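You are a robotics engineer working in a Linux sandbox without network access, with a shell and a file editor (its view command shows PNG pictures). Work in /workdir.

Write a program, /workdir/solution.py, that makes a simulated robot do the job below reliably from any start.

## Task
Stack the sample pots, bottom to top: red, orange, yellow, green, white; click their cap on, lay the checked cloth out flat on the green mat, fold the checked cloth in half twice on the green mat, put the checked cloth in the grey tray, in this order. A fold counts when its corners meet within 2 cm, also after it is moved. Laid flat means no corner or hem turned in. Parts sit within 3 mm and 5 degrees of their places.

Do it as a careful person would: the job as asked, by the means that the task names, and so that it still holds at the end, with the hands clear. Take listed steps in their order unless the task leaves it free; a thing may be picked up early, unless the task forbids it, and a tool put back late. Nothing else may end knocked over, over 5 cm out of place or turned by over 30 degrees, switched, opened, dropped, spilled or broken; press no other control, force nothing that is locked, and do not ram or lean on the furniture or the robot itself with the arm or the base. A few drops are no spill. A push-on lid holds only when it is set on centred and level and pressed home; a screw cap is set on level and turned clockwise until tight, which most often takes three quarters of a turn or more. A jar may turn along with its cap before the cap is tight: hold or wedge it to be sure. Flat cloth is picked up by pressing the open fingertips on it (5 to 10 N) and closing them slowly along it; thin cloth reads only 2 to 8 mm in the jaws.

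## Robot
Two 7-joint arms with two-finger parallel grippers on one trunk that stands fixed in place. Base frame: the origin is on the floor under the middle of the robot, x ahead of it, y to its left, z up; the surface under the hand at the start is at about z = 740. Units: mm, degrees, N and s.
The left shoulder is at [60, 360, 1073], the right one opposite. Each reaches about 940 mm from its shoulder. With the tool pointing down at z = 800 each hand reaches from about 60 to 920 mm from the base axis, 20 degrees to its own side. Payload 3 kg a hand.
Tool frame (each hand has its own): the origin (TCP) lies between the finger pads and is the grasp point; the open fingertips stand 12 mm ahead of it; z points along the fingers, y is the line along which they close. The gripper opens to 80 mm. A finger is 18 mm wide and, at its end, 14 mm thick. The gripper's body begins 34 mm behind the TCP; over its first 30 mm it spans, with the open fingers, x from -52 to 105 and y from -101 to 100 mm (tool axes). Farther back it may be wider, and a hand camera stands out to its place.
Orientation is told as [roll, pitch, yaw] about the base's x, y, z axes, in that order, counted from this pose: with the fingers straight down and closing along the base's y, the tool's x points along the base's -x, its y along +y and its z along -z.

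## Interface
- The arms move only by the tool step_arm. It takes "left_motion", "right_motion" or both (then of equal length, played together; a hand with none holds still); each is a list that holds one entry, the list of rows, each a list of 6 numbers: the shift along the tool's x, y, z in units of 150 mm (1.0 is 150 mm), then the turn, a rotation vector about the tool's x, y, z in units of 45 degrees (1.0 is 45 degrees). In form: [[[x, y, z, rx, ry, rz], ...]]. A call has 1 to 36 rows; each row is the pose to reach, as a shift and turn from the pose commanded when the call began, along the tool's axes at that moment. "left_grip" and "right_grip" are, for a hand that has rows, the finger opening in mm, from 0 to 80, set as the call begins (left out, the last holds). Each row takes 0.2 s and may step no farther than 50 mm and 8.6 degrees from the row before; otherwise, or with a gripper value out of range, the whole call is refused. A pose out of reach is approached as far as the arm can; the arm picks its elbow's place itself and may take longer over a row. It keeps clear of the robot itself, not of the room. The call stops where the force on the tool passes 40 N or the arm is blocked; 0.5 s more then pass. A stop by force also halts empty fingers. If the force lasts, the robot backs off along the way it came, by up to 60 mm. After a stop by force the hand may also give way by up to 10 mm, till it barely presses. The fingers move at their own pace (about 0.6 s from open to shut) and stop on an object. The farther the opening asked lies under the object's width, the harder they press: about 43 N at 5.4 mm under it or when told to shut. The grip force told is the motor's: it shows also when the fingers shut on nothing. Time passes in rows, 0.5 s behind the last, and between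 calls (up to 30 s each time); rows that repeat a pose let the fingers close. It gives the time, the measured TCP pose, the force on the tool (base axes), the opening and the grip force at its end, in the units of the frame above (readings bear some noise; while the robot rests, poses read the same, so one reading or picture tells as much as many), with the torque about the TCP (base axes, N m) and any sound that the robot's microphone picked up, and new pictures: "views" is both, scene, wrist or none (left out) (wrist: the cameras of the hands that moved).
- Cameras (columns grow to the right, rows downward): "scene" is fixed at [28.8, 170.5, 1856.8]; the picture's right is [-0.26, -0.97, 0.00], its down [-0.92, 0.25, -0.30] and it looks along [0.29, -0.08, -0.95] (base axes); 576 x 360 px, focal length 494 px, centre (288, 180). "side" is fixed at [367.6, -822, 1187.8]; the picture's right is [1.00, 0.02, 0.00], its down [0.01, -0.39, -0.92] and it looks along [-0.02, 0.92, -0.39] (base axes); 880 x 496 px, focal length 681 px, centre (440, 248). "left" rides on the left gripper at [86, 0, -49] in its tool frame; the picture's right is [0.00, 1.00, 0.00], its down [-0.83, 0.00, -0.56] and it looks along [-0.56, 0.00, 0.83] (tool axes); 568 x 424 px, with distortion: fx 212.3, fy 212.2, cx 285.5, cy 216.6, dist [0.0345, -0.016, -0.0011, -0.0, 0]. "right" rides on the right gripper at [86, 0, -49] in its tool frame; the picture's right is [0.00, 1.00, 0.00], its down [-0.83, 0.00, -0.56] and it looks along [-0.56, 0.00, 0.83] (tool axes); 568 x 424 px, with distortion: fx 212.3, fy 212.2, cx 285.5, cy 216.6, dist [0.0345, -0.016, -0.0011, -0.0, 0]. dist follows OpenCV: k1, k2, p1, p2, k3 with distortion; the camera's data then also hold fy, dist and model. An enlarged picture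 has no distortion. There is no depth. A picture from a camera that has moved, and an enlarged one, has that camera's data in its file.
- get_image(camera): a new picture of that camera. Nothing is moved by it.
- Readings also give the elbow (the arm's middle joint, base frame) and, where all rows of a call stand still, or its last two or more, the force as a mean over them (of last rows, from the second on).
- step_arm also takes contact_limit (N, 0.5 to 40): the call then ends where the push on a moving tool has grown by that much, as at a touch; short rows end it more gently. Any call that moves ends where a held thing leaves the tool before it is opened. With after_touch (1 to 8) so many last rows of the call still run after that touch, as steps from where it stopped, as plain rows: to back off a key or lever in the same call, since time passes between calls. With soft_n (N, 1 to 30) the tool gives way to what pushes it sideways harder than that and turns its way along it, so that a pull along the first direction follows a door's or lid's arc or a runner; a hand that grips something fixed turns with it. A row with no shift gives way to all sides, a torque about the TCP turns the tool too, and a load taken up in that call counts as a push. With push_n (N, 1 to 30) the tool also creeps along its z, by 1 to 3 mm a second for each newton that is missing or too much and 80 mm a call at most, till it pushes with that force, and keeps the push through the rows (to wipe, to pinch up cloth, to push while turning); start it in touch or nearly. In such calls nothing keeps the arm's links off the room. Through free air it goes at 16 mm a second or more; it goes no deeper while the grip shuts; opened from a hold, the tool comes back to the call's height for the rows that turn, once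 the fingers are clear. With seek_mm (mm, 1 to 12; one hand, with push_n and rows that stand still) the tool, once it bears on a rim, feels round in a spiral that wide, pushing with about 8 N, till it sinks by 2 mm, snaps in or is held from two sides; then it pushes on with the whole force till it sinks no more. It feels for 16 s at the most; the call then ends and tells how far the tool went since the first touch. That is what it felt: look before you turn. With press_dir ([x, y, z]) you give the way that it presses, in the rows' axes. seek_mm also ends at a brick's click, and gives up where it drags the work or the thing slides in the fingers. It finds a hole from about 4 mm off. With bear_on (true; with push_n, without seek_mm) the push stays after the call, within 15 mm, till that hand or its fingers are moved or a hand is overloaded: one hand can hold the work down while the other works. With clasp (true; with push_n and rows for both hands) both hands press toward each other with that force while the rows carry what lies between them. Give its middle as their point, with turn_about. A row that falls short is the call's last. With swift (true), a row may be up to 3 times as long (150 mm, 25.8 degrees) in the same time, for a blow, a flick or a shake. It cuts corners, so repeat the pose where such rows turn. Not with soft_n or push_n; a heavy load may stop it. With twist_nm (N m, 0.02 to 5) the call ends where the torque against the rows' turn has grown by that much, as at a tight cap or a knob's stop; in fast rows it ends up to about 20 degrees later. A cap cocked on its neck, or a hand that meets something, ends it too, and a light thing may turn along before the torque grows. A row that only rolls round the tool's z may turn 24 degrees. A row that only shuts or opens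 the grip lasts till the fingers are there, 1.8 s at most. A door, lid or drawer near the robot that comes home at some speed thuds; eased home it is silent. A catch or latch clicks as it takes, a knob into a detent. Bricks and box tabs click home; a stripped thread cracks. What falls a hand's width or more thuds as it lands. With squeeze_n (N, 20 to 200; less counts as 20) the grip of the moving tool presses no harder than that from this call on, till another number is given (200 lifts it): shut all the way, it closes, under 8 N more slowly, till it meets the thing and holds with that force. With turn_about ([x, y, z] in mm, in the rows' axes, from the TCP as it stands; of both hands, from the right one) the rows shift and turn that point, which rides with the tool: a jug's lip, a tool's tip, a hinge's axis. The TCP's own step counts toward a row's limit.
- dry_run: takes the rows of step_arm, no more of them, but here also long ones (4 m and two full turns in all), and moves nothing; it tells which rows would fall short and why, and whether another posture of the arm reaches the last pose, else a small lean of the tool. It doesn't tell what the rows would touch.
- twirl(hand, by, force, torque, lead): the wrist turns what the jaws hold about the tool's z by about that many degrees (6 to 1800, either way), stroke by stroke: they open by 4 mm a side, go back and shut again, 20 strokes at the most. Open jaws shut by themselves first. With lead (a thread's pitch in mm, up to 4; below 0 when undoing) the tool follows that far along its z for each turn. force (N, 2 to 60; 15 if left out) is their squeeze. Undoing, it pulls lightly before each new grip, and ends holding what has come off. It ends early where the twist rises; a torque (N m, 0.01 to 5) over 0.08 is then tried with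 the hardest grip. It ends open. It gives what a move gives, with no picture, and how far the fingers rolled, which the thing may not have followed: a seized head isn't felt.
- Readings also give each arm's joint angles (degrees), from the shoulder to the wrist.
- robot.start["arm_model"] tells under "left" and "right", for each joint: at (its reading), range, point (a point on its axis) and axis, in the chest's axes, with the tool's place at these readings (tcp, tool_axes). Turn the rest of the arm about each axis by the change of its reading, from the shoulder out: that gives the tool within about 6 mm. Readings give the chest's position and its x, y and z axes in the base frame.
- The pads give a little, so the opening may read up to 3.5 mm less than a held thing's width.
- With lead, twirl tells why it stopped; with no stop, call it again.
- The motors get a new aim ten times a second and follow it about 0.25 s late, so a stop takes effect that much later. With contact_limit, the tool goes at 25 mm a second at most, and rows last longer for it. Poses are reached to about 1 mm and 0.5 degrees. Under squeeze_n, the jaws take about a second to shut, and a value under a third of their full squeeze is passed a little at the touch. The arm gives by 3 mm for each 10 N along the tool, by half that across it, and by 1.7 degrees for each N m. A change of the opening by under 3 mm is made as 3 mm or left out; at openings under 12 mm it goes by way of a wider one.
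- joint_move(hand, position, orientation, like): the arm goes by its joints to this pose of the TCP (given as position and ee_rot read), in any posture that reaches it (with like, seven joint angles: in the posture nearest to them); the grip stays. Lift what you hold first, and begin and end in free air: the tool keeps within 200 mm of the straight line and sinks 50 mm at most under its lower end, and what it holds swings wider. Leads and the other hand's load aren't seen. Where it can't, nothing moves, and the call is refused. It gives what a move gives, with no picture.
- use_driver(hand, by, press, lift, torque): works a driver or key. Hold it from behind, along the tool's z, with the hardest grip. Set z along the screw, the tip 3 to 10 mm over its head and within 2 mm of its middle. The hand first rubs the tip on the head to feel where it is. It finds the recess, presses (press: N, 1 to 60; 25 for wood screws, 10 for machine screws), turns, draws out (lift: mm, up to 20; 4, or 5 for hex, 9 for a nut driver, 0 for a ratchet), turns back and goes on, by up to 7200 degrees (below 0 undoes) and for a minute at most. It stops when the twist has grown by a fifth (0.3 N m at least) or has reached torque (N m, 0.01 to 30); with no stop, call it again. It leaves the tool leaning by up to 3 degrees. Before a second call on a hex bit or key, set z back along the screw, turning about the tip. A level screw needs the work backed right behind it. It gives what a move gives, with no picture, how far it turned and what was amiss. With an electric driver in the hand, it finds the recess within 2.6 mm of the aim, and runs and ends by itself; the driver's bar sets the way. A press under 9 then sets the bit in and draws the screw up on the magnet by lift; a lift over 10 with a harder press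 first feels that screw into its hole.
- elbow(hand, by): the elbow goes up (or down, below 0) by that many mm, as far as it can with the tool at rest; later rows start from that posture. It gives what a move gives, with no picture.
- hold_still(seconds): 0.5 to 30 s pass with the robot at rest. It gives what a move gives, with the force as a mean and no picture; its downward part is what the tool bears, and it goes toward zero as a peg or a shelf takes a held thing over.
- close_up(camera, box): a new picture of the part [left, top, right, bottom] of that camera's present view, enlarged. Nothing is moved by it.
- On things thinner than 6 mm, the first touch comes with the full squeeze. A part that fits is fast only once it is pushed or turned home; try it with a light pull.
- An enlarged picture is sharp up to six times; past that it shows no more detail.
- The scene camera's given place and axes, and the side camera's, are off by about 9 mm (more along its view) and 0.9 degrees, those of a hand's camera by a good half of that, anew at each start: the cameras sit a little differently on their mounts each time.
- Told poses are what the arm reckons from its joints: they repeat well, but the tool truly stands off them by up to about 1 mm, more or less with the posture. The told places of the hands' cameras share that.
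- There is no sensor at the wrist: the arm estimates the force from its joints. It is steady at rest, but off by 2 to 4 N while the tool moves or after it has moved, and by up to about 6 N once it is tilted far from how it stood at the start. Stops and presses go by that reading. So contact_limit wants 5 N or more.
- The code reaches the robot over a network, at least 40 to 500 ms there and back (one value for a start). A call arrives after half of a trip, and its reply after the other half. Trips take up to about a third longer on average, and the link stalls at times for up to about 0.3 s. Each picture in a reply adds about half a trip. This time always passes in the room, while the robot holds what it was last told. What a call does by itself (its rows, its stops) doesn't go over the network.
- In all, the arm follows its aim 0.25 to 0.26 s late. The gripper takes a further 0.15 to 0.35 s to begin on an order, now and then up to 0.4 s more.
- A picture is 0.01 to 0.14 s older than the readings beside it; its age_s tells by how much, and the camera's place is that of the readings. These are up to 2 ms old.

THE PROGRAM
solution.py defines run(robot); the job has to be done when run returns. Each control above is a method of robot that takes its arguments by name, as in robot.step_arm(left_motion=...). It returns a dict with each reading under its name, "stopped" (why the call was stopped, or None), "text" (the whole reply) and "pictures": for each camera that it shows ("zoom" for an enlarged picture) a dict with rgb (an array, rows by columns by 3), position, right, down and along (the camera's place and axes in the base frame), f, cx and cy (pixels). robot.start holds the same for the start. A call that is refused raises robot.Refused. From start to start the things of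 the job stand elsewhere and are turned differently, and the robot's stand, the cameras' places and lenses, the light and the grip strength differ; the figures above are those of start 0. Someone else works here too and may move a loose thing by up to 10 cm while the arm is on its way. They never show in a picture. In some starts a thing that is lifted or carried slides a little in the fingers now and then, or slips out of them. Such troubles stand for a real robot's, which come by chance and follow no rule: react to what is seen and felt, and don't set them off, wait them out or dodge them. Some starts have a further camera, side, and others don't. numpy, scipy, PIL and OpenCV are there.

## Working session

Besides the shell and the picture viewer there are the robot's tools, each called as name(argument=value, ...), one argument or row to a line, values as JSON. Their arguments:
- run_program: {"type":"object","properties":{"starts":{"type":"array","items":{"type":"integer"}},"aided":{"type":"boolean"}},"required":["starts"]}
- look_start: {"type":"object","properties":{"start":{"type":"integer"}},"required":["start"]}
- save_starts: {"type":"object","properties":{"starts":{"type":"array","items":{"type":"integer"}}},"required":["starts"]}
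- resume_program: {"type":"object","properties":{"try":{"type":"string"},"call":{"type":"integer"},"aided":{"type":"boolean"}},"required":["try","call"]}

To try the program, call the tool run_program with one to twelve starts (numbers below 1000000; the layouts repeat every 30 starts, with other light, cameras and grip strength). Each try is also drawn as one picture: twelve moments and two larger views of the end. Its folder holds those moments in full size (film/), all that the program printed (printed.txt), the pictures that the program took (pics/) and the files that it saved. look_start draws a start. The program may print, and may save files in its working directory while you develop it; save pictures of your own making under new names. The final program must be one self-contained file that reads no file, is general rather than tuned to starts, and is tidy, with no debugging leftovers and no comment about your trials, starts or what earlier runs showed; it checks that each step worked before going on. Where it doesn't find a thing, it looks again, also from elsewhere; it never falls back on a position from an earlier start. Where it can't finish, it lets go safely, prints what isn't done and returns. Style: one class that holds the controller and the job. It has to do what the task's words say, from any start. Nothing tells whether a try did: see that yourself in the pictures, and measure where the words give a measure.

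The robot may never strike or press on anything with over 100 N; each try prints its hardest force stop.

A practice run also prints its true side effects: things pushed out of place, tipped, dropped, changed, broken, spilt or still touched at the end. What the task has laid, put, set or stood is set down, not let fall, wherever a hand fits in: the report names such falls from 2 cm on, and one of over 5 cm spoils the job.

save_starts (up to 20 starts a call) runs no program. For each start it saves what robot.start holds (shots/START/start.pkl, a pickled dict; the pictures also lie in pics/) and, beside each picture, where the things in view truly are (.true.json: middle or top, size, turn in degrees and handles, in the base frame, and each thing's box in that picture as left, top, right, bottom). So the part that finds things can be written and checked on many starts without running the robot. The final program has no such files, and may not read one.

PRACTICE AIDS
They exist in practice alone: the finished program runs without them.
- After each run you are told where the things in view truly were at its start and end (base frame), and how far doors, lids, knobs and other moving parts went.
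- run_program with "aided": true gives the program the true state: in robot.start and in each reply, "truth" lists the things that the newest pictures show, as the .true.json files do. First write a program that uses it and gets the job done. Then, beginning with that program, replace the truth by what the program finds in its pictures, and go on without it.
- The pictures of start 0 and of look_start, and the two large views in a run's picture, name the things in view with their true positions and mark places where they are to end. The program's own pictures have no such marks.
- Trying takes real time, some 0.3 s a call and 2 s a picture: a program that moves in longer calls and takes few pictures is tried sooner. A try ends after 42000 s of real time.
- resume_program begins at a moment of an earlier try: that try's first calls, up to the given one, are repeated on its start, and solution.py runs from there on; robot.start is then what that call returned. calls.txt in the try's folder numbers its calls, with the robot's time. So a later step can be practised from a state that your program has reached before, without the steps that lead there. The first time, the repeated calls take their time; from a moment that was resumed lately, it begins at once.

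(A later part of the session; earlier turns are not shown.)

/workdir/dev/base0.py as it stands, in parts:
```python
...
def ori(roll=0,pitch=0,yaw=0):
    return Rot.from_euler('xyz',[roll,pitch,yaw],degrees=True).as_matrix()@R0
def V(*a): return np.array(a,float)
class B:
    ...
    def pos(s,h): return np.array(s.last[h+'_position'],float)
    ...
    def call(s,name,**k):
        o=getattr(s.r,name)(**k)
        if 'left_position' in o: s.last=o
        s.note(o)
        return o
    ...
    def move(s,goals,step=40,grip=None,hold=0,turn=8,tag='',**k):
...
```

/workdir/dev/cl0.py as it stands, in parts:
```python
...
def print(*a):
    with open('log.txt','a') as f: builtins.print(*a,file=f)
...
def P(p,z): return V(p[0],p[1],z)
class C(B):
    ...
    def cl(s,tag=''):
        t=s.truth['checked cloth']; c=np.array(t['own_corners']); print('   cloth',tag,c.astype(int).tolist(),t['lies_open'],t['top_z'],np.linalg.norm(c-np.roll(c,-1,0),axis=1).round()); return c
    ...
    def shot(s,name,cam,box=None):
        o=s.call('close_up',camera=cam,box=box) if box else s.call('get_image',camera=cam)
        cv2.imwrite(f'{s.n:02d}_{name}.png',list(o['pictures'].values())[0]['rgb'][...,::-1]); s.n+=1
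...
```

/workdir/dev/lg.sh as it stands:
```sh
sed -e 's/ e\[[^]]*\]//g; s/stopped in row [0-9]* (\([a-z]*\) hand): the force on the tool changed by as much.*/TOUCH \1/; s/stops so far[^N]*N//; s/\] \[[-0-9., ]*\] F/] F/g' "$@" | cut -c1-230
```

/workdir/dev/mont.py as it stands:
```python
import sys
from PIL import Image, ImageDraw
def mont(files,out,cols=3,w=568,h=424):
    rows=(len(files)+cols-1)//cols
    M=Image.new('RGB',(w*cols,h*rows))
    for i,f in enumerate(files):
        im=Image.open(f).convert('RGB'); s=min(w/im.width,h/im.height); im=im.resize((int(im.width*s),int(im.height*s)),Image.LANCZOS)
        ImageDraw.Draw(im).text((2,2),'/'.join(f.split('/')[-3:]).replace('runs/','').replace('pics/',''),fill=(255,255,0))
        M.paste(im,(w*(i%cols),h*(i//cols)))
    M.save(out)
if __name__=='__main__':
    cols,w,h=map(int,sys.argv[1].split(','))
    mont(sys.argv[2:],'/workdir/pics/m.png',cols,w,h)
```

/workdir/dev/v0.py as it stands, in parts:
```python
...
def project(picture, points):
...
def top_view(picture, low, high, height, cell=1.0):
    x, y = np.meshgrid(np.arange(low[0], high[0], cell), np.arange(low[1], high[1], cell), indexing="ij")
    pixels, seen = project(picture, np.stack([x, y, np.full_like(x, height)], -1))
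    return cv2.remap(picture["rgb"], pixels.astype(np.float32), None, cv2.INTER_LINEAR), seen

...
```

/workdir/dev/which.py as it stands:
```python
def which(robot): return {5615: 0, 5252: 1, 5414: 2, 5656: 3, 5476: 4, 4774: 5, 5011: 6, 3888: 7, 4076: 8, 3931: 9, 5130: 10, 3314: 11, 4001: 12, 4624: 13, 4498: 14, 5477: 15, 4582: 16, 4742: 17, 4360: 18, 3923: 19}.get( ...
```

run_program(
  starts=[10,15,3,8,0,1],
  aided=true,
)

```text
start 10: the program ran to its end; ended at 97 s after 64 calls; force stops 15, the hardest at 130 N; side effects: none; picture: runs/011_start10/film.png
truly, at the start (base frame, mm): red sample pot middle [381.0, -111.0, 760.0], turned 122.0 degrees; orange sample pot middle [314.0, -329.0, 760.0], turned 170.0 degrees; yellow sample pot middle [397.0, -328.0, 760.0], turned -89.0 degrees; green sample pot middle [403.0, -243.0, 760.0], turned 41.0 degrees; white sample pot middle [288.0, -123.0, 760.0], turned 13.0 degrees; black pot cap middle [271.0, -242.0, 748.0], turned -64.0 degrees; checked cloth middle [443.0, 205.0, 763.0], its own corners [[420.0, 169.0, 741.0], [469.0, 107.0, 746.0], [404.0, 223.0, 764.0], [417.0, 388.0, 743.0]], 19% lying open; green mat top [498.0, 195.0, 740.0], turned -90.0 degrees; grey tray top [573.0, -245.0, 744.0], turned -90.0 degrees; grey tray middle [573.0, -245.0, 755.0], turned -90.0 degrees
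truly, at the end (base frame, mm): red sample pot middle [381.0, -111.0, 760.0], turned 122.0 degrees; orange sample pot middle [314.0, -329.0, 760.0], turned 170.0 degrees; yellow sample pot middle [397.0, -328.0, 760.0], turned -89.0 degrees; green sample pot middle [403.0, -243.0, 760.0], turned 41.0 degrees; white sample pot middle [288.0, -123.0, 760.0], turned 13.0 degrees; black pot cap middle [271.0, -242.0, 748.0], turned -64.0 degrees; checked cloth middle [442.0, 205.0, 761.0], its own corners [[420.0, 169.0, 741.0], [469.0, 107.0, 746.0], [405.0, 224.0, 764.0], [417.0, 388.0, 743.0]], 19% lying open; green mat top [498.0, 195.0, 740.0], turned -90.0 degrees; grey tray top [573.0, -245.0, 744.0], turned -90.0 degrees; yellow t-shirt middle [392.0, 644.0, 770.0], its own corners (two of the hem, then the upper outer ends) [[314.0, 665.0, 742.0], [380.0, 616.0, 744.0], [379.0, 559.0, 741.0], [337.0, 734.0, 741.0]], the middle of its top edge [490.0, 620.0, 749.0], 17% lying open; grey tray middle [573.0, -245.0, 755.0], turned -90.0 degrees

start 15: the program ran to its end; ended at 96 s after 64 calls; force stops 13, the hardest at 149 N; side effects: none; picture: runs/011_start15/film.png
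truly, at the start (base frame, mm): red sample pot middle [401.0, -118.0, 760.0], turned -76.0 degrees; orange sample pot middle [314.0, -325.0, 760.0], turned -94.0 degrees; yellow sample pot middle [399.0, -311.0, 760.0], turned -105.0 degrees; green sample pot middle [391.0, -213.0, 760.0], turned -176.0 degrees; white sample pot middle [299.0, -105.0, 760.0], turned 33.0 degrees; black pot cap middle [300.0, -225.0, 748.0], turned 90.0 degrees; checked cloth middle [437.0, 205.0, 765.0], its own corners [[424.0, 166.0, 741.0], [497.0, 114.0, 742.0], [389.0, 197.0, 773.0], [390.0, 382.0, 741.0]], 18% lying open; green mat top [498.0, 195.0, 740.0], turned -90.0 degrees; grey tray top [573.0, -245.0, 744.0], turned -90.0 degrees; grey tray middle [573.0, -245.0, 755.0], turned -90.0 degrees; yellow t-shirt middle [392.0, 644.0, 770.0], its own corners (two of the hem, then the upper outer ends) [[314.0, 665.0, 742.0], [380.0, 616.0, 744.0], [379.0, 559.0, 741.0], [337.0, 734.0, 741.0]], the middle of its top edge [490.0, 620.0, 749.0], 17% lying open
truly, at the end (base frame, mm): red sample pot middle [401.0, -118.0, 760.0], turned -76.0 degrees; orange sample pot middle [314.0, -325.0, 760.0], turned -94.0 degrees; yellow sample pot middle [399.0, -311.0, 760.0], turned -105.0 degrees; green sample pot middle [391.0, -213.0, 760.0], turned -176.0 degrees; white sample pot middle [299.0, -105.0, 760.0], turned 33.0 degrees; black pot cap middle [300.0, -225.0, 748.0], turned 90.0 degrees; checked cloth middle [437.0, 205.0, 765.0], its own corners [[424.0, 166.0, 741.0], [497.0, 114.0, 742.0], [389.0, 199.0, 772.0], [390.0, 382.0, 741.0]], 18% lying open; green mat top [498.0, 195.0, 740.0], turned -90.0 degrees; grey tray top [573.0, -245.0, 744.0], turned -90.0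 degrees; yellow t-shirt middle [392.0, 644.0, 770.0], its own corners (two of the hem, then the upper outer ends) [[314.0, 665.0, 742.0], [380.0, 616.0, 744.0], [379.0, 559.0, 741.0], [337.0, 734.0, 741.0]], the middle of its top edge [490.0, 620.0, 749.0], 17% lying open; grey tray middle [573.0, -245.0, 755.0], turned -90.0 degrees

start 3: the program ran to its end; ended at 112 s after 64 calls; force stops 1, the hardest at 67 N; side effects: none; picture: runs/011_start3/film.png
truly, at the start (base frame, mm): red sample pot middle [404.0, -155.0, 760.0], turned -146.0 degrees; orange sample pot middle [307.0, -307.0, 760.0], turned 158.0 degrees; yellow sample pot middle [388.0, -306.0, 760.0], turned -86.0 degrees; green sample pot middle [391.0, -233.0, 760.0], turned -90.0 degrees; white sample pot middle [314.0, -147.0, 760.0], turned 46.0 degrees; black pot cap middle [311.0, -230.0, 748.0], turned 179.0 degrees; checked cloth middle [459.0, 93.0, 766.0], its own corners [[442.0, 54.0, 741.0], [490.0, -5.0, 743.0], [411.0, 74.0, 766.0], [412.0, 249.0, 741.0]], 16% lying open; green mat top [498.0, 195.0, 740.0], turned -90.0 degrees; grey tray top [573.0, -245.0, 744.0], turned -90.0 degrees; grey tray middle [573.0, -245.0, 755.0], turned -90.0 degrees
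truly, at the end (base frame, mm): red sample pot middle [404.0, -155.0, 760.0], turned -146.0 degrees; orange sample pot middle [307.0, -307.0, 760.0], turned 158.0 degrees; yellow sample pot middle [388.0, -306.0, 760.0], turned -86.0 degrees; green sample pot middle [391.0, -233.0, 760.0], turned -90.0 degrees; white sample pot middle [314.0, -147.0, 760.0], turned 46.0 degrees; black pot cap middle [311.0, -230.0, 748.0], turned 179.0 degrees; checked cloth middle [459.0, 93.0, 766.0], its own corners [[442.0, 54.0, 741.0], [490.0, -5.0, 743.0], [411.0, 74.0, 766.0], [412.0, 249.0, 741.0]], 16% lying open; green mat top [498.0, 195.0, 740.0], turned -90.0 degrees; grey tray top [573.0, -245.0, 744.0], turned -90.0 degrees; yellow t-shirt middle [392.0, 644.0, 770.0], its own corners (two of the hem, then the upper outer ends) [[314.0, 665.0, 742.0], [380.0, 616.0, 744.0], [379.0, 559.0, 741.0], [337.0, 734.0, 741.0]], the middle of its top edge [490.0, 620.0, 749.0], 17% lying open; grey tray middle [573.0, -245.0, 755.0], turned -90.0 degrees

start 8: the program ran to its end; ended at 116 s after 64 calls; force stops 1, the hardest at 40 N; side effects: none; picture: runs/011_start8/film.png
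truly, at the start (base frame, mm): red sample pot middle [397.0, 17.0, 760.0], turned -23.0 degrees; orange sample pot middle [322.0, -185.0, 760.0], turned -80.0 degrees; yellow sample pot middle [404.0, -174.0, 760.0], turned 61.0 degrees; green sample pot middle [391.0, -77.0, 760.0], turned -114.0 degrees; white sample pot middle [302.0, 39.0, 760.0], turned -103.0 degrees; black pot cap middle [299.0, -55.0, 748.0], turned -153.0 degrees; checked cloth middle [486.0, 278.0, 764.0], its own corners [[459.0, 250.0, 741.0], [525.0, 181.0, 741.0], [432.0, 258.0, 772.0], [423.0, 429.0, 741.0]], 17% lying open; green mat top [498.0, 345.0, 740.0], turned -90.0 degrees; grey tray top [573.0, -95.0, 744.0], turned -90.0 degrees; grey tray middle [573.0, -95.0, 755.0], turned -90.0 degrees
truly, at the end (base frame, mm): red sample pot middle [397.0, 17.0, 760.0], turned -23.0 degrees; orange sample pot middle [322.0, -185.0, 760.0], turned -80.0 degrees; yellow sample pot middle [404.0, -174.0, 760.0], turned 61.0 degrees; green sample pot middle [391.0, -77.0, 760.0], turned -114.0 degrees; white sample pot middle [302.0, 39.0, 760.0], turned -103.0 degrees; black pot cap middle [299.0, -55.0, 748.0], turned -153.0 degrees; checked cloth middle [486.0, 278.0, 764.0], its own corners [[459.0, 250.0, 741.0], [525.0, 181.0, 741.0], [432.0, 259.0, 772.0], [423.0, 429.0, 741.0]], 17% lying open; green mat top [498.0, 345.0, 740.0], turned -90.0 degrees; grey tray top [573.0, -95.0, 744.0], turned -90.0 degrees; grey tray middle [573.0, -95.0, 755.0], turned -90.0 degrees; yellow t-shirt middle [391.0, 795.0, 770.0], its own corners (two of the hem, then the upper outer ends) [[314.0, 816.0, 742.0], [380.0, 766.0, 744.0], [379.0, 709.0, 741.0], [336.0, 884.0, 741.0]], the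 middle of its top edge [490.0, 770.0, 749.0], 17% lying open

start 0: the program ran to its end; ended at 118 s after 64 calls; force stops 0; side effects: none; picture: runs/011_start0/film.png
truly, at the start (base frame, mm): red sample pot middle [400.0, -55.0, 760.0], turned -60.0 degrees; orange sample pot middle [297.0, -209.0, 760.0], turned -106.0 degrees; yellow sample pot middle [383.0, -254.0, 760.0], turned -173.0 degrees; green sample pot middle [391.0, -165.0, 760.0], turned -12.0 degrees; white sample pot middle [306.0, -25.0, 760.0], turned -89.0 degrees; black pot cap middle [299.0, -120.0, 748.0], turned -164.0 degrees; checked cloth middle [446.0, 252.0, 763.0], its own corners [[419.0, 197.0, 741.0], [489.0, 141.0, 741.0], [401.0, 228.0, 800.0], [364.0, 399.0, 741.0]], 19% lying open; green mat top [498.0, 295.0, 740.0], turned -90.0 degrees; grey tray top [573.0, -145.0, 744.0], turned -90.0 degrees; grey tray middle [573.0, -145.0, 755.0], turned -90.0 degrees
truly, at the end (base frame, mm): red sample pot middle [400.0, -55.0, 760.0], turned -60.0 degrees; orange sample pot middle [297.0, -209.0, 760.0], turned -106.0 degrees; yellow sample pot middle [383.0, -254.0, 760.0], turned -173.0 degrees; green sample pot middle [391.0, -165.0, 760.0], turned -12.0 degrees; white sample pot middle [306.0, -25.0, 760.0], turned -89.0 degrees; black pot cap middle [299.0, -120.0, 748.0], turned -164.0 degrees; checked cloth middle [446.0, 254.0, 761.0], its own corners [[419.0, 197.0, 741.0], [489.0, 141.0, 741.0], [406.0, 242.0, 790.0], [347.0, 398.0, 741.0]], 21% lying open; green mat top [498.0, 295.0, 740.0], turned -90.0 degrees; grey tray top [573.0, -145.0, 744.0], turned -90.0 degrees; grey tray middle [573.0, -145.0, 755.0], turned -90.0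 degrees; yellow t-shirt middle [392.0, 744.0, 770.0], its own corners (two of the hem, then the upper outer ends) [[314.0, 765.0, 742.0], [380.0, 716.0, 744.0], [379.0, 659.0, 741.0], [337.0, 834.0, 741.0]], the middle of its top edge [490.0, 720.0, 749.0], 17% lying open

start 1: the program ran to its end; ended at 137 s after 64 calls; force stops 8, the hardest at 96 N; side effects: none; picture: runs/011_start1/film.png
truly, at the start (base frame, mm): red sample pot middle [408.0, -1.0, 760.0], turned -73.0 degrees; orange sample pot middle [286.0, -239.0, 760.0], turned -174.0 degrees; yellow sample pot middle [363.0, -256.0, 760.0], turned 92.0 degrees; green sample pot middle [403.0, -148.0, 760.0], turned -98.0 degrees; white sample pot middle [304.0, -26.0, 760.0], turned -91.0 degrees; black pot cap middle [321.0, -100.0, 748.0], turned -170.0 degrees; checked cloth middle [503.0, 198.0, 765.0], its own corners [[478.0, 144.0, 742.0], [548.0, 99.0, 743.0], [448.0, 193.0, 741.0], [447.0, 354.0, 741.0]], 17% lying open; green mat top [498.0, 295.0, 740.0], turned -90.0 degrees; grey tray top [573.0, -145.0, 744.0], turned -90.0 degrees; grey tray middle [573.0, -145.0, 755.0], turned -90.0 degrees
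truly, at the end (base frame, mm): red sample pot middle [408.0, -1.0, 760.0], turned -73.0 degrees; orange sample pot middle [286.0, -239.0, 760.0], turned -174.0 degrees; yellow sample pot middle [363.0, -256.0, 760.0], turned 92.0 degrees; green sample pot middle [403.0, -148.0, 760.0], turned -98.0 degrees; white sample pot middle [304.0, -26.0, 760.0], turned -91.0 degrees; black pot cap middle [321.0, -100.0, 748.0], turned -170.0 degrees; checked cloth middle [503.0, 198.0, 764.0], its own corners [[478.0, 144.0, 742.0], [548.0, 99.0, 743.0], [441.0, 198.0, 741.0], [447.0, 354.0, 741.0]], 17% lying open; green mat top [498.0, 295.0, 740.0], turned -90.0 degrees; grey tray top [573.0, -145.0, 744.0], turned -90.0 degrees; yellow t-shirt middle [392.0, 744.0, 770.0], its own corners (two of the hem, then the upper outer ends) [[314.0, 765.0, 742.0], [380.0, 716.0, 744.0], [379.0, 659.0, 741.0], [337.0, 834.0, 741.0]], the middle of its top edge [490.0, 720.0, 749.0], 17% lying open; grey tray middle [573.0, -145.0, 755.0], turned -90.0 degrees
```

```bash
cd /workdir && cat runs/011_*/log.txt | grep '^J' | sort -k2,2 -s
```

```text
J 0 (660, 300) [6, 40, 0, 113, 6, 27, 90] touch:752.8,0.4 press:752.8,4.4 shut:752.8,5.6 push:752.8,4.9 pushshut:752.7,7.4
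J 0 (630, 350) [3, 36, -2, 120, 9, 24, 83] touch:752.8,-0.3 press:752.7,3.8 shut:752.7,4.4 push:752.7,5.0 pushshut:753.0,-1.1 STOP40
J 0 (600, 250) [13, 34, -1, 124, 9, 21, 94] touch:752.8,1.1 press:752.7,5.9 shut:752.7,5.8 push:752.7,4.5 pushshut:753.8,-0.8 STOP40
J 0 (600, 420) [-1, 34, -5, 126, 14, 21, 72] touch:752.9,-0.9 press:752.8,3.5 shut:752.8,3.4 push:752.6,4.5 pushshut:752.6,7.1
J 0 (330, 170) [27, 19, 14, 163, 32, -4, 98] touch:752.9,-0.3 press:752.8,6.5 shut:754.4,-1.0 STOP54 push:752.8,6.6 pushshut:752.9,-3.2 STOP59
J 0 (320, 230) [14, 18, 15, 171, 16, -9, 102] touch:753.0,-1.1 press:752.9,4.9 shut:753.5,-0.8 STOP55 push:752.8,6.4 pushshut:752.7,12.7 STOP85
J 0 (310, 290) [-9, 20, 32, 173, 38, -14, 74] touch:752.7,-0.5 press:752.6,4.8 shut:752.7,-1.8 STOP54 push:754.0,-0.6 STOP62 pushshut:752.7,5.2
J 0 (320, 380) [-16, 22, 38, 171, 54, -15, 57] touch:752.7,-1.3 press:752.7,5.5 shut:752.7,5.6 push:752.8,0.2 STOP67 pushshut:752.8,8.5
J 0 (330, 440) [-20, 23, 40, 170, 58, -16, 51] touch:752.5,-1.7 press:752.4,5.7 shut:752.4,5.6 push:752.6,-1.0 STOP124 pushshut:752.6,6.4
J 1 (660, 300) [6, 40, -1, 113, 16, 27, 81] touch:753.9,-0.1 press:753.8,3.8 shut:753.8,5.0 push:753.8,6.3 pushshut:753.8,6.0
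J 1 (630, 350) [3, 36, -2, 120, 19, 25, 74] touch:753.7,0.2 press:753.6,4.8 shut:753.6,5.2 push:753.9,4.7 pushshut:753.9,7.2
J 1 (600, 250) [12, 34, 0, 124, 19, 21, 84] touch:753.7,0.5 press:753.7,5.0 shut:753.7,5.8 push:753.7,6.2 pushshut:753.7,6.4
J 1 (600, 420) [-1, 34, -4, 124, 23, 24, 63] touch:753.9,0.2 press:753.8,4.7 shut:753.8,5.6 push:753.8,6.1 pushshut:753.8,5.9
J 1 (330, 170) [14, 23, 31, 158, 72, -7, 60] touch:753.5,-0.2 press:753.5,8.0 shut:753.6,0.9 STOP56 push:753.8,5.2 pushshut:753.8,5.5
J 1 (320, 230) [-12, 24, 45, 167, 53, -14, 67] touch:753.5,-1.4 STOP60 press:753.5,0.3 STOP44 shut:753.5,-0.3 push:753.3,6.8 pushshut:755.5,4.5 STOP84
J 1 (310, 290) [-27, 24, 47, 172, 46, -16, 62] touch:753.3,-0.4 press:753.3,6.7 shut:753.3,1.9 STOP57 push:753.4,5.5 pushshut:754.3,3.2 STOP104
J 1 (320, 380) [-26, 24, 46, 172, 46, -16, 62] touch:753.4,0.8 press:753.3,8.1 shut:755.0,-0.8 STOP114 push:753.3,7.4 pushshut:753.3,8.3
J 1 (330, 440) [-32, 24, 47, 171, 53, -15, 50] touch:753.3,0.4 press:753.2,7.2 shut:753.2,7.4 push:753.3,7.0 pushshut:753.4,-0.6 STOP40
J 2 (660, 300) [5, 40, 0, 112, 29, 30, 69] touch:754.3,0.8 press:754.3,4.4 shut:754.2,6.8 push:754.0,5.4 pushshut:754.3,4.0
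J 2 (630, 350) [1, 37, -1, 118, 32, 29, 62] touch:754.3,1.5 press:754.3,5.1 shut:754.1,6.0 push:754.2,6.7 pushshut:754.2,4.9
J 2 (600, 250) [9, 34, 2, 124, 34, 22, 70] touch:754.2,1.5 press:754.2,5.9 shut:754.2,5.0 push:754.2,5.9 pushshut:754.2,6.9
J 2 (600, 420) [-3, 34, -4, 123, 34, 29, 53] touch:754.5,1.4 press:754.4,6.0 shut:754.4,6.8 push:754.2,6.4 pushshut:754.2,6.1
J 2 (330, 170) [29, 20, 14, 153, 106, 6, 26] touch:754.2,0.8 press:754.2,7.5 shut:754.2,1.0 STOP67 push:754.1,5.5 pushshut:754.1,5.5
J 2 (320, 230) [6, 20, 27, 156, 112, 3, 8] touch:754.1,2.0 press:754.1,12.3 shut:754.1,11.2 push:754.3,0.8 pushshut:754.3,4.8
J 2 (310, 290) [-26, 25, 42, 155, 127, -4, -25] touch:754.3,0.2 press:754.3,9.7 shut:754.1,10.3 push:754.1,4.3 pushshut:754.1,8.5
J 2 (320, 380) [-58, 34, 53, 153, 120, -15, -40] touch:754.1,3.2 press:754.1,8.5 shut:754.1,6.7 push:754.2,6.5 pushshut:754.2,4.7
J 2 (330, 440) [-65, 38, 46, 143, 139, -20, -74] touch:754.3,0.7 press:754.3,7.3 shut:754.3,7.2 push:754.2,6.3 pushshut:754.2,6.4
J 3 (660, 300) [-1, 41, 6, 110, -7, 34, 100] touch:754.2,1.0 press:754.1,5.0 shut:752.9,2.7 push:753.7,6.2 pushshut:752.9,5.7
J 3 (630, 350) [-4, 37, 5, 117, -6, 29, 95] touch:754.3,0.2 press:754.1,4.4 shut:753.2,2.9 push:754.0,5.5 pushshut:752.9,5.2
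J 3 (600, 250) [4, 35, 7, 122, -7, 27, 106] touch:754.3,0.8 press:754.1,5.1 shut:752.9,3.2 push:753.9,6.4 pushshut:753.0,6.0
J 3 (600, 420) [-9, 34, 2, 123, -4, 26, 87] touch:754.2,1.7 press:754.1,6.4 shut:753.1,3.3 push:753.9,5.3 pushshut:752.9,7.0
J 3 (330, 170) [37, 18, 3, 162, 25, 4, 105] touch:754.0,0.6 press:753.9,5.5 shut:753.1,4.1 STOP40 push:754.1,5.7 pushshut:753.2,7.0
J 3 (320, 230) [23, 16, 10, 168, 28, -1, 94] touch:754.2,0.4 press:754.0,5.2 shut:753.0,2.7 push:753.8,6.3 pushshut:753.1,5.4
J 3 (310, 290) [102, 38, -59, 164, 95, 35, 42] touch:754.6,1.6 press:754.5,8.0 shut:753.3,3.8 push:754.3,4.4 pushshut:753.2,8.2
J 3 (320, 380) [83, 39, -59, 164, 94, 35, 23] touch:754.4,0.9 press:754.2,7.6 shut:753.3,5.5 push:754.2,7.3 pushshut:753.3,7.3
J 3 (330, 440) [63, 35, -54, 161, 88, 29, 14] touch:754.4,1.2 press:754.2,7.0 shut:753.3,4.7 push:754.1,7.5 pushshut:753.1,5.4
J 4 (660, 300) [5, 40, 0, 111, 13, 32, 84] touch:754.8,1.1 press:754.7,4.8 shut:753.9,4.3 push:754.6,5.1 pushshut:754.0,6.0
J 4 (630, 350) [1, 37, -1, 118, 16, 29, 76] touch:754.8,1.2 press:754.6,5.4 shut:754.1,3.1 push:754.7,5.4 pushshut:754.0,7.6
J 4 (600, 250) [10, 34, 1, 123, 16, 25, 86] touch:754.8,0.5 press:754.7,5.0 shut:754.0,3.9 push:754.6,7.1 pushshut:753.7,6.1
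J 4 (600, 420) [-2, 34, -4, 123, 19, 28, 67] touch:754.9,1.1 press:754.8,5.3 shut:754.0,3.9 push:754.8,5.1 pushshut:754.0,5.6
J 4 (330, 170) [18, 20, 24, 160, 58, -1, 73] touch:754.6,1.7 press:754.4,7.2 shut:753.9,4.9 push:754.6,6.7 pushshut:753.8,7.0
J 4 (320, 230) [-5, 21, 39, 165, 62, -6, 60] touch:754.8,1.9 press:754.6,7.9 shut:754.0,4.3 push:754.6,5.5 pushshut:754.0,4.6
J 4 (310, 290) [-74, -45, 115, 165, 102, 48, 35] touch:754.7,1.8 press:754.5,8.2 shut:753.9,4.4 push:754.4,5.2 pushshut:754.1,8.1
J 4 (320, 380) [-95, -43, 115, 165, 98, 46, 18] touch:756.3,1.4 press:755.9,6.0 shut:755.3,7.0 push:755.9,8.4 pushshut:755.4,3.0
J 4 (330, 440) [-117, -36, 121, 161, 89, 38, 9] touch:754.8,1.3 press:754.6,7.9 shut:753.9,4.5 push:754.6,7.0 pushshut:753.8,5.7
J 5 (660, 300) [7, 40, -1, 113, 2, 28, 94] touch:752.1,-1.4 press:752.1,2.7 shut:752.1,3.6 push:752.4,6.6 pushshut:752.2,0.5 STOP40
J 5 (630, 350) [4, 36, -3, 120, 4, 24, 88] touch:752.3,-1.8 press:752.2,2.4 shut:752.2,3.9 push:752.1,4.3 pushshut:752.1,6.4
J 5 (600, 250) [14, 35, -2, 124, 4, 22, 99] touch:752.2,-0.6 press:752.2,4.0 shut:753.1,0.3 STOP40 push:752.2,5.7 pushshut:752.3,6.6
J 5 (600, 420) [1, 34, -6, 126, 9, 21, 77] touch:752.2,-1.6 press:752.2,2.7 shut:752.2,4.5 push:752.2,5.0 pushshut:752.2,7.5
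J 5 (330, 170) [109, 37, -54, 155, 88, 29, 64] touch:752.5,-1.8 press:752.4,5.2 shut:752.7,-1.0 STOP94 push:752.3,6.1 pushshut:754.4,1.4 STOP65
J 5 (320, 230) [105, 35, -54, 160, 96, 28, 51] touch:752.2,-0.7 press:752.2,6.7 shut:753.8,0.6 STOP96 push:752.6,-1.0 STOP70 pushshut:752.4,6.0
J 5 (310, 290) [123, 67, -65, 167, 109, 62, 47] touch:752.4,0.2 press:752.4,6.7 shut:753.4,1.2 STOP64 push:752.2,6.6 pushshut:752.2,6.3
J 5 (320, 380) [110, 79, -64, 168, 113, 74, 32] touch:752.5,-0.9 press:752.5,5.4 shut:752.6,4.7 push:752.4,6.3 pushshut:752.4,3.2
J 5 (330, 440) [94, 79, -66, 164, 111, 73, 19] touch:752.3,-0.2 press:752.3,5.7 shut:752.3,6.2 push:752.5,6.3 pushshut:752.5,-1.4 STOP40
```

```bash
cd /workdir && cat >> dev/cl0.py <<'E'
H=('left','right'); SG={'left':1,'right':-1}
def tipoff(R):
    """TCP minus lowest fingertip edge middle"""
    x=R[:,0]; z=R[:,2]
    return -(12*z-9*x*np.clip(x[2]*10,-1,1))
class D(C):
    def top(s,name):
        my=s.my
        s.move({h:[(V(*s.cmd[h][0][:2],max(860,s.cmd[h][0][2])),None),g] for h,g in(('left',([560,my,1130],ori(0,24,0))),('right',([450,my-450,1000],ori())))})
        p=s.call('close_up',camera='left',box=[115,20,455,275])['pictures']['zoom']
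        im,seen=top_view(p,(250,my-310),(750,my+310),740)
        cv2.imwrite(f'{s.n:02d}_{name}.png',im[...,::-1]); s.n+=1
        return s.cl(name)
    def nip(s,g,opening=36,depth=2.5,slack=0):
        "g: hand -> (point, R, inward)"
        at={h:P(p,740)+tipoff(R) for h,(p,R,_) in g.items()}
        s.move({h:[(P(s.cmd[h][0],max(860,s.cmd[h][0][2])),None),(P(at[h],860),g[h][1]),(at[h]+V(0,0,12),None)] for h in g},grip=opening,squeeze_n=200,tag='over')
        for h in g: s.move({h:(at[h]-V(0,0,6),None)},contact_limit=5,step=1.5,tag='touch')
        s.move({h:(s.pos(h)-V(0,0,depth),None) for h in g},step=1.5,tag='press')
        if slack: s.move({h:(P(s.cmd[h][0],s.pos(h)[2]-depth)+g[h][2]*slack,None) for h in g},step=6,tag='slack')
        o=s.move({h:(None,None) for h in g},grip=0,tag='shut')
        for h in g: print('   joints',h,[round(a) for a in o[h+'_joint angles']])
        s.cl('shut'); return o
def rolled(R,inward,a):
    "lower the outer finger"
    return Rot.from_rotvec(np.cross([0,0,-1],inward)*a,degrees=True).as_matrix()@R
E
cat > dev/mk.sh <<'E'
cd /workdir; cat dev/v0.py dev/base0.py dev/cl0.py dev/which.py - > solution.py
E
sh dev/mk.sh <<'E'
def run(robot):
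    b=D(robot); c=b.cl()
    i=np.argsort(c[:,0]); near=dict(zip(H,sorted(i[:2],key=lambda k:-c[k,1]))); far=dict(zip(H,sorted(i[2:],key=lambda k:-c[k,1])))
    X=V(1,0,0); R={h:ori(0,25,90*SG[h]) for h in H}
    b.nip({h:(c[near[h]]+V(0,-10*SG[h],0),rolled(R[h],X,1),X) for h in H},slack=18)
    for h in H: b.shot('pinch'+h,h,[135,130,435,350])
    p0={h:b.pos(h) for h in H}; p1={h:P(c[far[h]]+V(-12,-10*SG[h],0),745)+tipoff(R[h]) for h in H}
    b.move({h:[(p0[h]+V(20,0,40),R[h]),(P((p0[h]+p1[h])/2,755+150),R[h])] for h in H},step=25,tag='peak'); b.cl()
    b.shot('peak','side',[330,100,630,270])
    b.move({h:(p1[h]+V(-40,0,50),R[h]) for h in H},step=20,tag='near'); c=b.cl()
    for h in H: b.shot('near'+h,h,[135,130,435,350])
    p1={h:P(c[far[h]]+V(-12,-10*SG[h],0),745)+tipoff(R[h]) for h in H}
    b.move({h:(p1[h],R[h]) for h in H},step=12,tag='down'); b.cl()
    b.move({h:(None,None) for h in H},grip=14); b.cl()
    b.move({h:(b.cmd[h][0]+V(25,0,6),None) for h in H},step=8); b.cl()
    b.top('fold1')
E
```

```text
(no output)
```

resume_program(
  try="008_start7",
  call=111,
  aided=true,
)

```text
start 7: the program ran to its end; ended at 344 s after 18 calls; force stops 1, the hardest at 53 N; side effects: none; picture: runs/012_start7/film.png
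truly, at the start (base frame, mm): red sample pot middle [394.0, 50.0, 760.0], turned 6.0 degrees; orange sample pot middle [303.0, -157.0, 760.0], turned -87.0 degrees; yellow sample pot middle [383.0, -128.0, 760.0], turned -92.0 degrees; green sample pot middle [397.0, -49.0, 760.0], turned 36.0 degrees; white sample pot middle [307.0, 37.0, 760.0], turned -125.0 degrees; black pot cap middle [302.0, -61.0, 748.0], turned 5.0 degrees; checked cloth middle [445.0, 388.0, 763.0], its own corners [[411.0, 348.0, 741.0], [492.0, 271.0, 744.0], [400.0, 348.0, 741.0], [386.0, 559.0, 743.0]], 19% lying open; grey tray top [573.0, -45.0, 744.0], turned -90.0 degrees; grey tray middle [573.0, -45.0, 755.0], turned -90.0 degrees
truly, at the end (base frame, mm): red sample pot middle [394.0, 50.0, 760.0], turned 6.0 degrees; orange sample pot middle [303.0, -157.0, 760.0], turned -87.0 degrees; yellow sample pot middle [383.0, -128.0, 760.0], turned -92.0 degrees; green sample pot middle [397.0, -49.0, 760.0], turned 36.0 degrees; white sample pot middle [307.0, 37.0, 760.0], turned -125.0 degrees; black pot cap middle [302.0, -61.0, 748.0], turned 5.0 degrees; checked cloth middle [564.0, 356.0, 742.0], its own corners [[641.0, 156.0, 741.0], [649.0, 167.0, 759.0], [651.0, 558.0, 756.0], [635.0, 562.0, 741.0]], 51% lying open; green mat top [498.0, 395.0, 740.0], turned -90.0 degrees; grey tray top [582.0, -67.0, 744.0], turned -102.0 degrees; grey tray middle [582.0, -67.0, 755.0], turned -102.0 degrees
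```

```bash
cd /workdir && cat > dev/last.sh <<'E'
cd /workdir; d=$(ls -d runs/* | tail -1); echo $d; sh dev/lg.sh $d/log.txt; python3 dev/mont.py ${1:-3,450,340} $d/[0-9]*.png; tail -1 $d/calls.txt
E
sh dev/last.sh
```

```text
runs/012_start7
   cloth  [[646, 149, 741], [294, 153, 741], [299, 567, 741], [653, 559, 749]] 0.99 749.0 [352. 414. 354. 410.]
over 309.9 l [296.9, 554.1, 768.3] F[2.3, 1.2, 1.4] o35.7 g0.1 r [294.3, 166.2, 767.3] F[1.3, 0.2, -1.6] o36.0 g0.0
touch 312.9 l [298.4, 554.7, 756.3] F[1.3, -0.1, 3.6] o35.7 g0.1 TOUCH left
touch 315.8 r [295.1, 165.7, 756.0] F[0.6, 0.0, -1.0] o36.0 g0.0 TOUCH right
press 317.1 l [298.4, 554.9, 756.0] F[0.2, -1.2, 6.5] o35.7 g0.1 r [295.2, 165.9, 755.7] F[-0.2, 0.0, 3.3] o35.9 g0.1
slack 318.6 l [307.0, 555.9, 756.8] F[0.9, -0.2, 2.9] o35.7 g0.0 r [303.1, 166.9, 755.9] F[1.6, 0.4, -1.1] o36.0 g0.0  stopped in row 4 (left hand): the force on the tool passed its limit at 53 N (the readings are from after the s
shut 320.1 l [307.2, 555.9, 756.0] F[1.7, -0.5, 7.0] o2.2 g40.1 r [303.1, 167.2, 756.7] F[0.9, 1.7, 0.5] o1.5 g39.8 
   joints left [13, 29, -50, 152, 66, 48, -7]
   joints right [68, 38, 4, 118, 92, 4, 69]
   cloth shut [[629, 148, 741], [303, 165, 740], [306, 563, 744], [633, 561, 749]] 0.96 753.0 [326. 398. 327. 413.]
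peak 324.2 l [473.4, 550.8, 903.6] F[1.0, 0.6, 1.5] o2.0 g39.4 r [467.1, 163.8, 905.9] F[1.1, 1.3, -2.8] o1.5 g40.2 
   cloth  [[629, 148, 741], [467, 161, 890], [472, 558, 891], [633, 561, 749]] 0.53 903.0 [220. 397. 215. 413.]
near 328.1 l [601.1, 546.8, 810.2] F[0.5, 0.1, 1.7] o2.0 g39.6 r [593.9, 161.1, 809.7] F[1.8, 1.1, -1.8] o1.5 g40.1 
   cloth  [[629, 148, 741], [593, 158, 794], [600, 555, 798], [633, 561, 749]] 0.47 809.0 [ 65. 397.  59. 413.]
down 331.2 l [620.9, 548.9, 760.4] F[1.5, -1.9, 2.6] o2.2 g39.9 r [616.5, 161.1, 760.5] F[0.7, 2.9, 0.3] o1.5 g39.7 
   cloth  [[637, 160, 741], [616, 158, 744], [620, 557, 748], [628, 562, 741]] 0.46 766.0 [ 21. 399.  12. 402.]
 337.1 l [621.0, 548.9, 760.2] F[2.2, 0.0, 1.8] o14.3 g0.1 r [616.6, 159.6, 759.8] F[1.1, -0.3, -0.9] o13.4 g0.0 
   cloth  [[638, 156, 741], [612, 168, 754], [615, 557, 747], [628, 563, 741]] 0.49 759.0 [ 31. 389.  16. 407.]
 338.9 l [646.0, 549.4, 766.1] F[-1.3, 0.8, 2.3] o14.3 g0.2 r [641.4, 159.9, 765.5] F[1.6, 0.5, -1.7] o13.4 g0.0 
   cloth  [[641, 157, 741], [643, 160, 754], [640, 558, 753], [635, 562, 744]] 0.5 757.0 [ 13. 398.  11. 405.]
 343.5 l [559.8, 394.9, 1129.3] F[1.5, -0.6, 2.0] o14.3 g0.0 r [451.0, -55.2, 1000.3] F[0.4, -0.7, -1.3] o13.4 g0.1 
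   cloth fold1 [[641, 156, 741], [649, 167, 759], [651, 558, 756], [635, 562, 741]] 0.51 759.0 [ 23. 391.  22. 406.]
129 344.1 s close_up
```

View /workdir/pics/m.png

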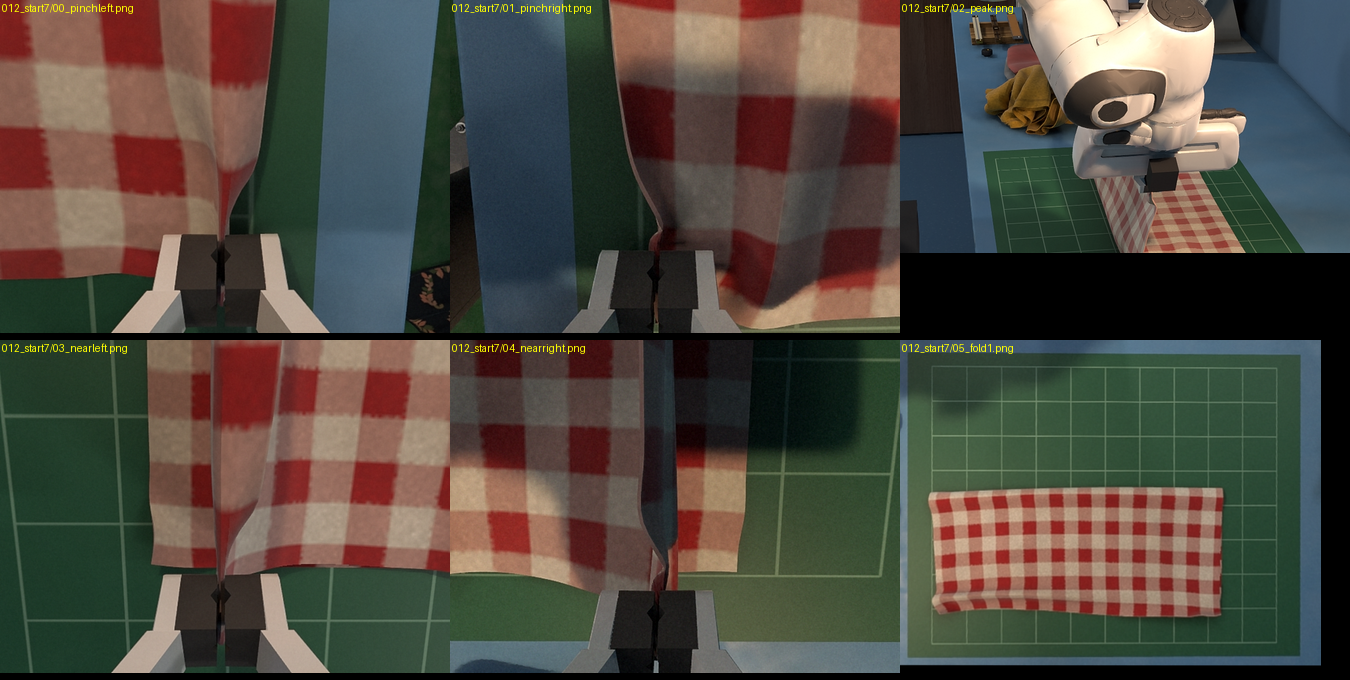

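```bash
cd /workdir && sh dev/mk.sh <<'E'
def run(robot):
    b=D(robot); c=b.cl(); h='left'
    def look(n):
        for k,s in((1,-1),(2,1)):
            b.move({h:[(P(b.cmd[h][0],max(850,b.cmd[h][0][2])),None),(P(c[k]+V(-10,s*130,0),850),ori(0,-25,-90*s)),(P(c[k]+V(-10,s*60,0),790),ori(0,-25,-90*s))]},grip=80)
            b.shot(n,h,[185,130,385,280])
    look('before')
    for k,s in((1,-1),(2,1)):
        R=ori(0,0,0)
        b.move({h:[(P(b.cmd[h][0],850),None),(P(c[k]+V(-70,-s*20,0),850),R),(P(c[k]+V(-70,-s*20,0),770),R)]},grip=10)
        b.move({h:[(P(c[k]+V(-70,-s*20,0),758),R),(P(c[k]+V(30,-s*20,0),758),R)]},step=12,tag='stroke'); b.cl()
    look('after')
    b.top('fold1')
E
```

```text
(no output)
```

resume_program(
  try="012_start7",
  call=129,
  aided=true,
)

```text
start 7: the program ran to its end; ended at 388 s after 14 calls; force stops 1, the hardest at 53 N; side effects: none; picture: runs/013_start7/film.png
truly, at the start (base frame, mm): red sample pot middle [394.0, 50.0, 760.0], turned 6.0 degrees; orange sample pot middle [303.0, -157.0, 760.0], turned -87.0 degrees; yellow sample pot middle [383.0, -128.0, 760.0], turned -92.0 degrees; green sample pot middle [397.0, -49.0, 760.0], turned 36.0 degrees; white sample pot middle [307.0, 37.0, 760.0], turned -125.0 degrees; black pot cap middle [302.0, -61.0, 748.0], turned 5.0 degrees; checked cloth middle [445.0, 388.0, 763.0], its own corners [[411.0, 348.0, 741.0], [492.0, 271.0, 744.0], [400.0, 348.0, 741.0], [386.0, 559.0, 743.0]], 19% lying open; grey tray top [573.0, -45.0, 744.0], turned -90.0 degrees; grey tray middle [573.0, -45.0, 755.0], turned -90.0 degrees
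truly, at the end (base frame, mm): red sample pot middle [394.0, 50.0, 760.0], turned 6.0 degrees; orange sample pot middle [303.0, -157.0, 760.0], turned -87.0 degrees; yellow sample pot middle [383.0, -128.0, 760.0], turned -92.0 degrees; green sample pot middle [397.0, -49.0, 760.0], turned 36.0 degrees; white sample pot middle [307.0, 37.0, 760.0], turned -125.0 degrees; black pot cap middle [302.0, -61.0, 748.0], turned 5.0 degrees; checked cloth middle [566.0, 357.0, 742.0], its own corners [[643.0, 156.0, 741.0], [663.0, 163.0, 753.0], [658.0, 558.0, 754.0], [635.0, 562.0, 741.0]], 52% lying open; green mat top [498.0, 395.0, 740.0], turned -90.0 degrees; grey tray top [582.0, -67.0, 744.0], turned -102.0 degrees; grey tray middle [582.0, -67.0, 755.0], turned -102.0 degrees
```

```bash
cd /workdir && sh dev/last.sh
```

```text
runs/013_start7
   cloth  [[641, 156, 741], [649, 167, 759], [651, 558, 756], [635, 562, 741]] 0.51 759.0 [ 23. 391.  22. 406.]
 349.9 l [621.5, 117.3, 914.5] F[1.6, 0.9, 1.0] o79.7 g0.1 left hand out of reach, approached as far as the arm can: row 12 (row 12: the arm would meet the other arm; short by 34.0 mm and 7.0 degrees) 
 357.1 l [639.7, 618.5, 790.9] F[1.7, 0.7, 1.3] o79.7 g0.0 
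 361.8 l [579.3, 185.2, 770.1] F[0.8, 0.3, 0.3] o10.0 g0.0 
stroke 364.9 l [679.2, 188.7, 757.4] F[0.7, 1.1, 0.3] o10.0 g0.1 
   cloth  [[643, 156, 741], [663, 163, 753], [651, 558, 756], [635, 562, 741]] 0.52 756.0 [ 24. 395.  22. 406.]
 368.9 l [580.3, 537.8, 770.3] F[-0.5, -0.1, 0.8] o10.0 g0.0 
stroke 371.8 l [679.3, 537.5, 757.9] F[0.4, 1.2, 1.4] o10.0 g0.0 
   cloth  [[643, 156, 741], [663, 163, 753], [658, 558, 754], [635, 562, 741]] 0.52 754.0 [ 24. 395.  27. 406.]
 375.6 l [648.7, 130.3, 850.5] F[0.8, 0.1, 0.1] o80.1 g0.2 left hand out of reach, approached as far as the arm can: row 14 (row 14: the arm would meet the other arm; short by 17.0 mm and 3.0 degrees) 
 382.0 l [641.3, 618.9, 790.8] F[0.1, 1.1, 1.6] o80.1 g0.1 
 387.4 l [559.0, 393.2, 1129.8] F[1.5, 0.0, 0.7] o80.1 g0.1 r [449.6, -54.0, 999.1] F[1.0, -1.4, -1.2] o13.4 g0.0 
   cloth fold1 [[643, 156, 741], [663, 163, 753], [658, 558, 754], [635, 562, 741]] 0.52 754.0 [ 24. 395.  27. 406.]
143 387.7 s close_up
```

View /workdir/pics/m.png

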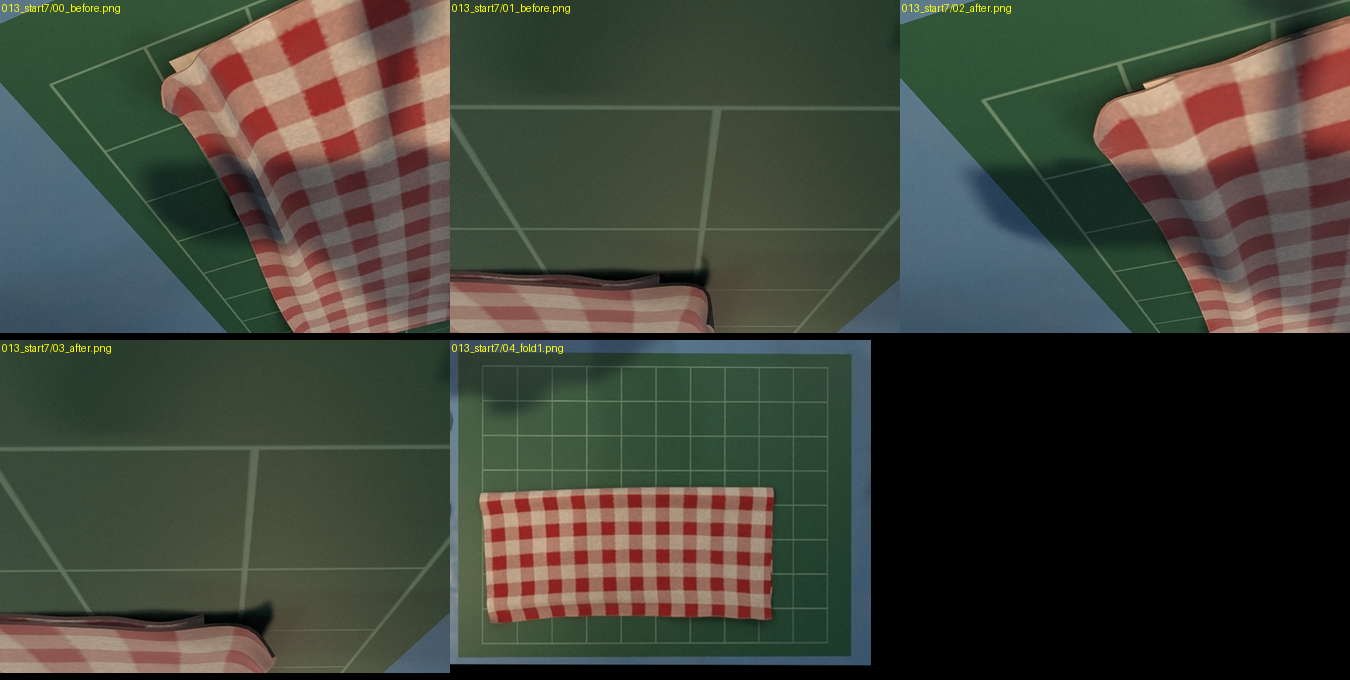

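```bash
cd /workdir && cat >> dev/cl0.py <<'E'
def zoom_at(b,name,cam,p,half):
    pic=list(b.call('get_image',camera=cam)['pictures'].values())[0]
    (u,v),_=project(pic,p); r=half*pic['f']/((p-pic['position'])@pic['along'])
    hh,ww=pic['rgb'].shape[:2]
    b.shot(name,cam,[int(max(0,u-r*1.33)),int(max(0,v-r)),int(min(ww,u+r*1.33)),int(min(hh,v+r))])
E
sh dev/mk.sh <<'E'
def run(robot):
    b=D(robot); c=b.cl()
    b.move({'left':[(P(c[2]+V(-10,70,0),900),ori(0,-35,-90)),(P(c[2]+V(-10,70,0),790),ori(0,-35,-90))],'right':[(P(c[1]+V(-10,-70,0),900),ori(0,-35,90)),(P(c[1]+V(-10,-70,0),810),ori(0,-35,90))]},grip=80,tag='a')
    zoom_at(b,'L','left',c[2]-V(15,15,5),35); zoom_at(b,'R','right',c[1]-V(15,-15,5),35)
    b.move({'left':(P(c[2]+V(-10,70,0),900),ori(0,0,-90)),'right':[(V(450,-200,1100),ori())][0]})
    b.move({'left':[(P(c[2]+V(50,30,0),900),ori(0,0,-150)),(P(c[2]+V(50,30,0),770),ori(0,0,-150))]},tag='b')
    zoom_at(b,'L2','left',c[2]-V(15,15,5),35)
    zoom_at(b,'S','side',c[1]-V(15,-15,5),50)
E
```

```text
(no output)
```

resume_program(
  try="013_start7",
  call=143,
  aided=true,
)

```text
start 7: the program ran to its end; ended at 404 s after 11 calls; force stops 0; side effects: none; picture: runs/014_start7/film.png
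truly, at the start (base frame, mm): red sample pot middle [394.0, 50.0, 760.0], turned 6.0 degrees; orange sample pot middle [303.0, -157.0, 760.0], turned -87.0 degrees; yellow sample pot middle [383.0, -128.0, 760.0], turned -92.0 degrees; green sample pot middle [397.0, -49.0, 760.0], turned 36.0 degrees; white sample pot middle [307.0, 37.0, 760.0], turned -125.0 degrees; black pot cap middle [302.0, -61.0, 748.0], turned 5.0 degrees; checked cloth middle [445.0, 388.0, 763.0], its own corners [[411.0, 348.0, 741.0], [492.0, 271.0, 744.0], [400.0, 348.0, 741.0], [386.0, 559.0, 743.0]], 19% lying open; grey tray top [573.0, -45.0, 744.0], turned -90.0 degrees; grey tray middle [573.0, -45.0, 755.0], turned -90.0 degrees
truly, at the end (base frame, mm): red sample pot middle [394.0, 50.0, 760.0], turned 6.0 degrees; orange sample pot middle [303.0, -157.0, 760.0], turned -87.0 degrees; yellow sample pot middle [383.0, -128.0, 760.0], turned -92.0 degrees; green sample pot middle [397.0, -49.0, 760.0], turned 36.0 degrees; white sample pot middle [307.0, 37.0, 760.0], turned -125.0 degrees; black pot cap middle [302.0, -61.0, 748.0], turned 5.0 degrees; checked cloth middle [566.0, 357.0, 742.0], its own corners [[643.0, 156.0, 741.0], [663.0, 163.0, 753.0], [658.0, 558.0, 754.0], [635.0, 562.0, 741.0]], 52% lying open; green mat top [498.0, 395.0, 740.0], turned -90.0 degrees; grey tray top [582.0, -67.0, 744.0], turned -102.0 degrees; grey tray middle [582.0, -67.0, 755.0], turned -102.0 degrees; yellow t-shirt middle [391.0, 845.0, 770.0], its own corners (two of the hem, then the upper outer ends) [[314.0, 866.0, 742.0], [380.0, 816.0, 744.0], [379.0, 759.0, 741.0], [336.0, 934.0, 741.0]], the middle of its top edge [490.0, 820.0, 749.0], 17% lying open
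```

```bash
cd /workdir && sh dev/last.sh 2,520,390
```

```text
runs/014_start7
   cloth  [[643, 156, 741], [663, 163, 753], [658, 558, 754], [635, 562, 741]] 0.52 754.0 [ 24. 395.  27. 406.]
a 392.2 l [646.9, 627.1, 789.3] F[-0.1, -0.1, 2.1] o80.1 g0.1 r [653.7, 92.8, 810.7] F[0.4, 0.2, -1.5] o80.1 g0.0 
 397.9 l [649.0, 628.7, 899.1] F[0.6, 0.5, 1.2] o80.1 g0.0 r [450.3, -199.9, 1100.4] F[0.2, -0.5, -2.3] o80.1 g0.0 
b 401.2 l [707.6, 587.1, 771.0] F[1.1, -0.3, 1.2] o80.1 g0.1 
154 403.3 s close_up
```

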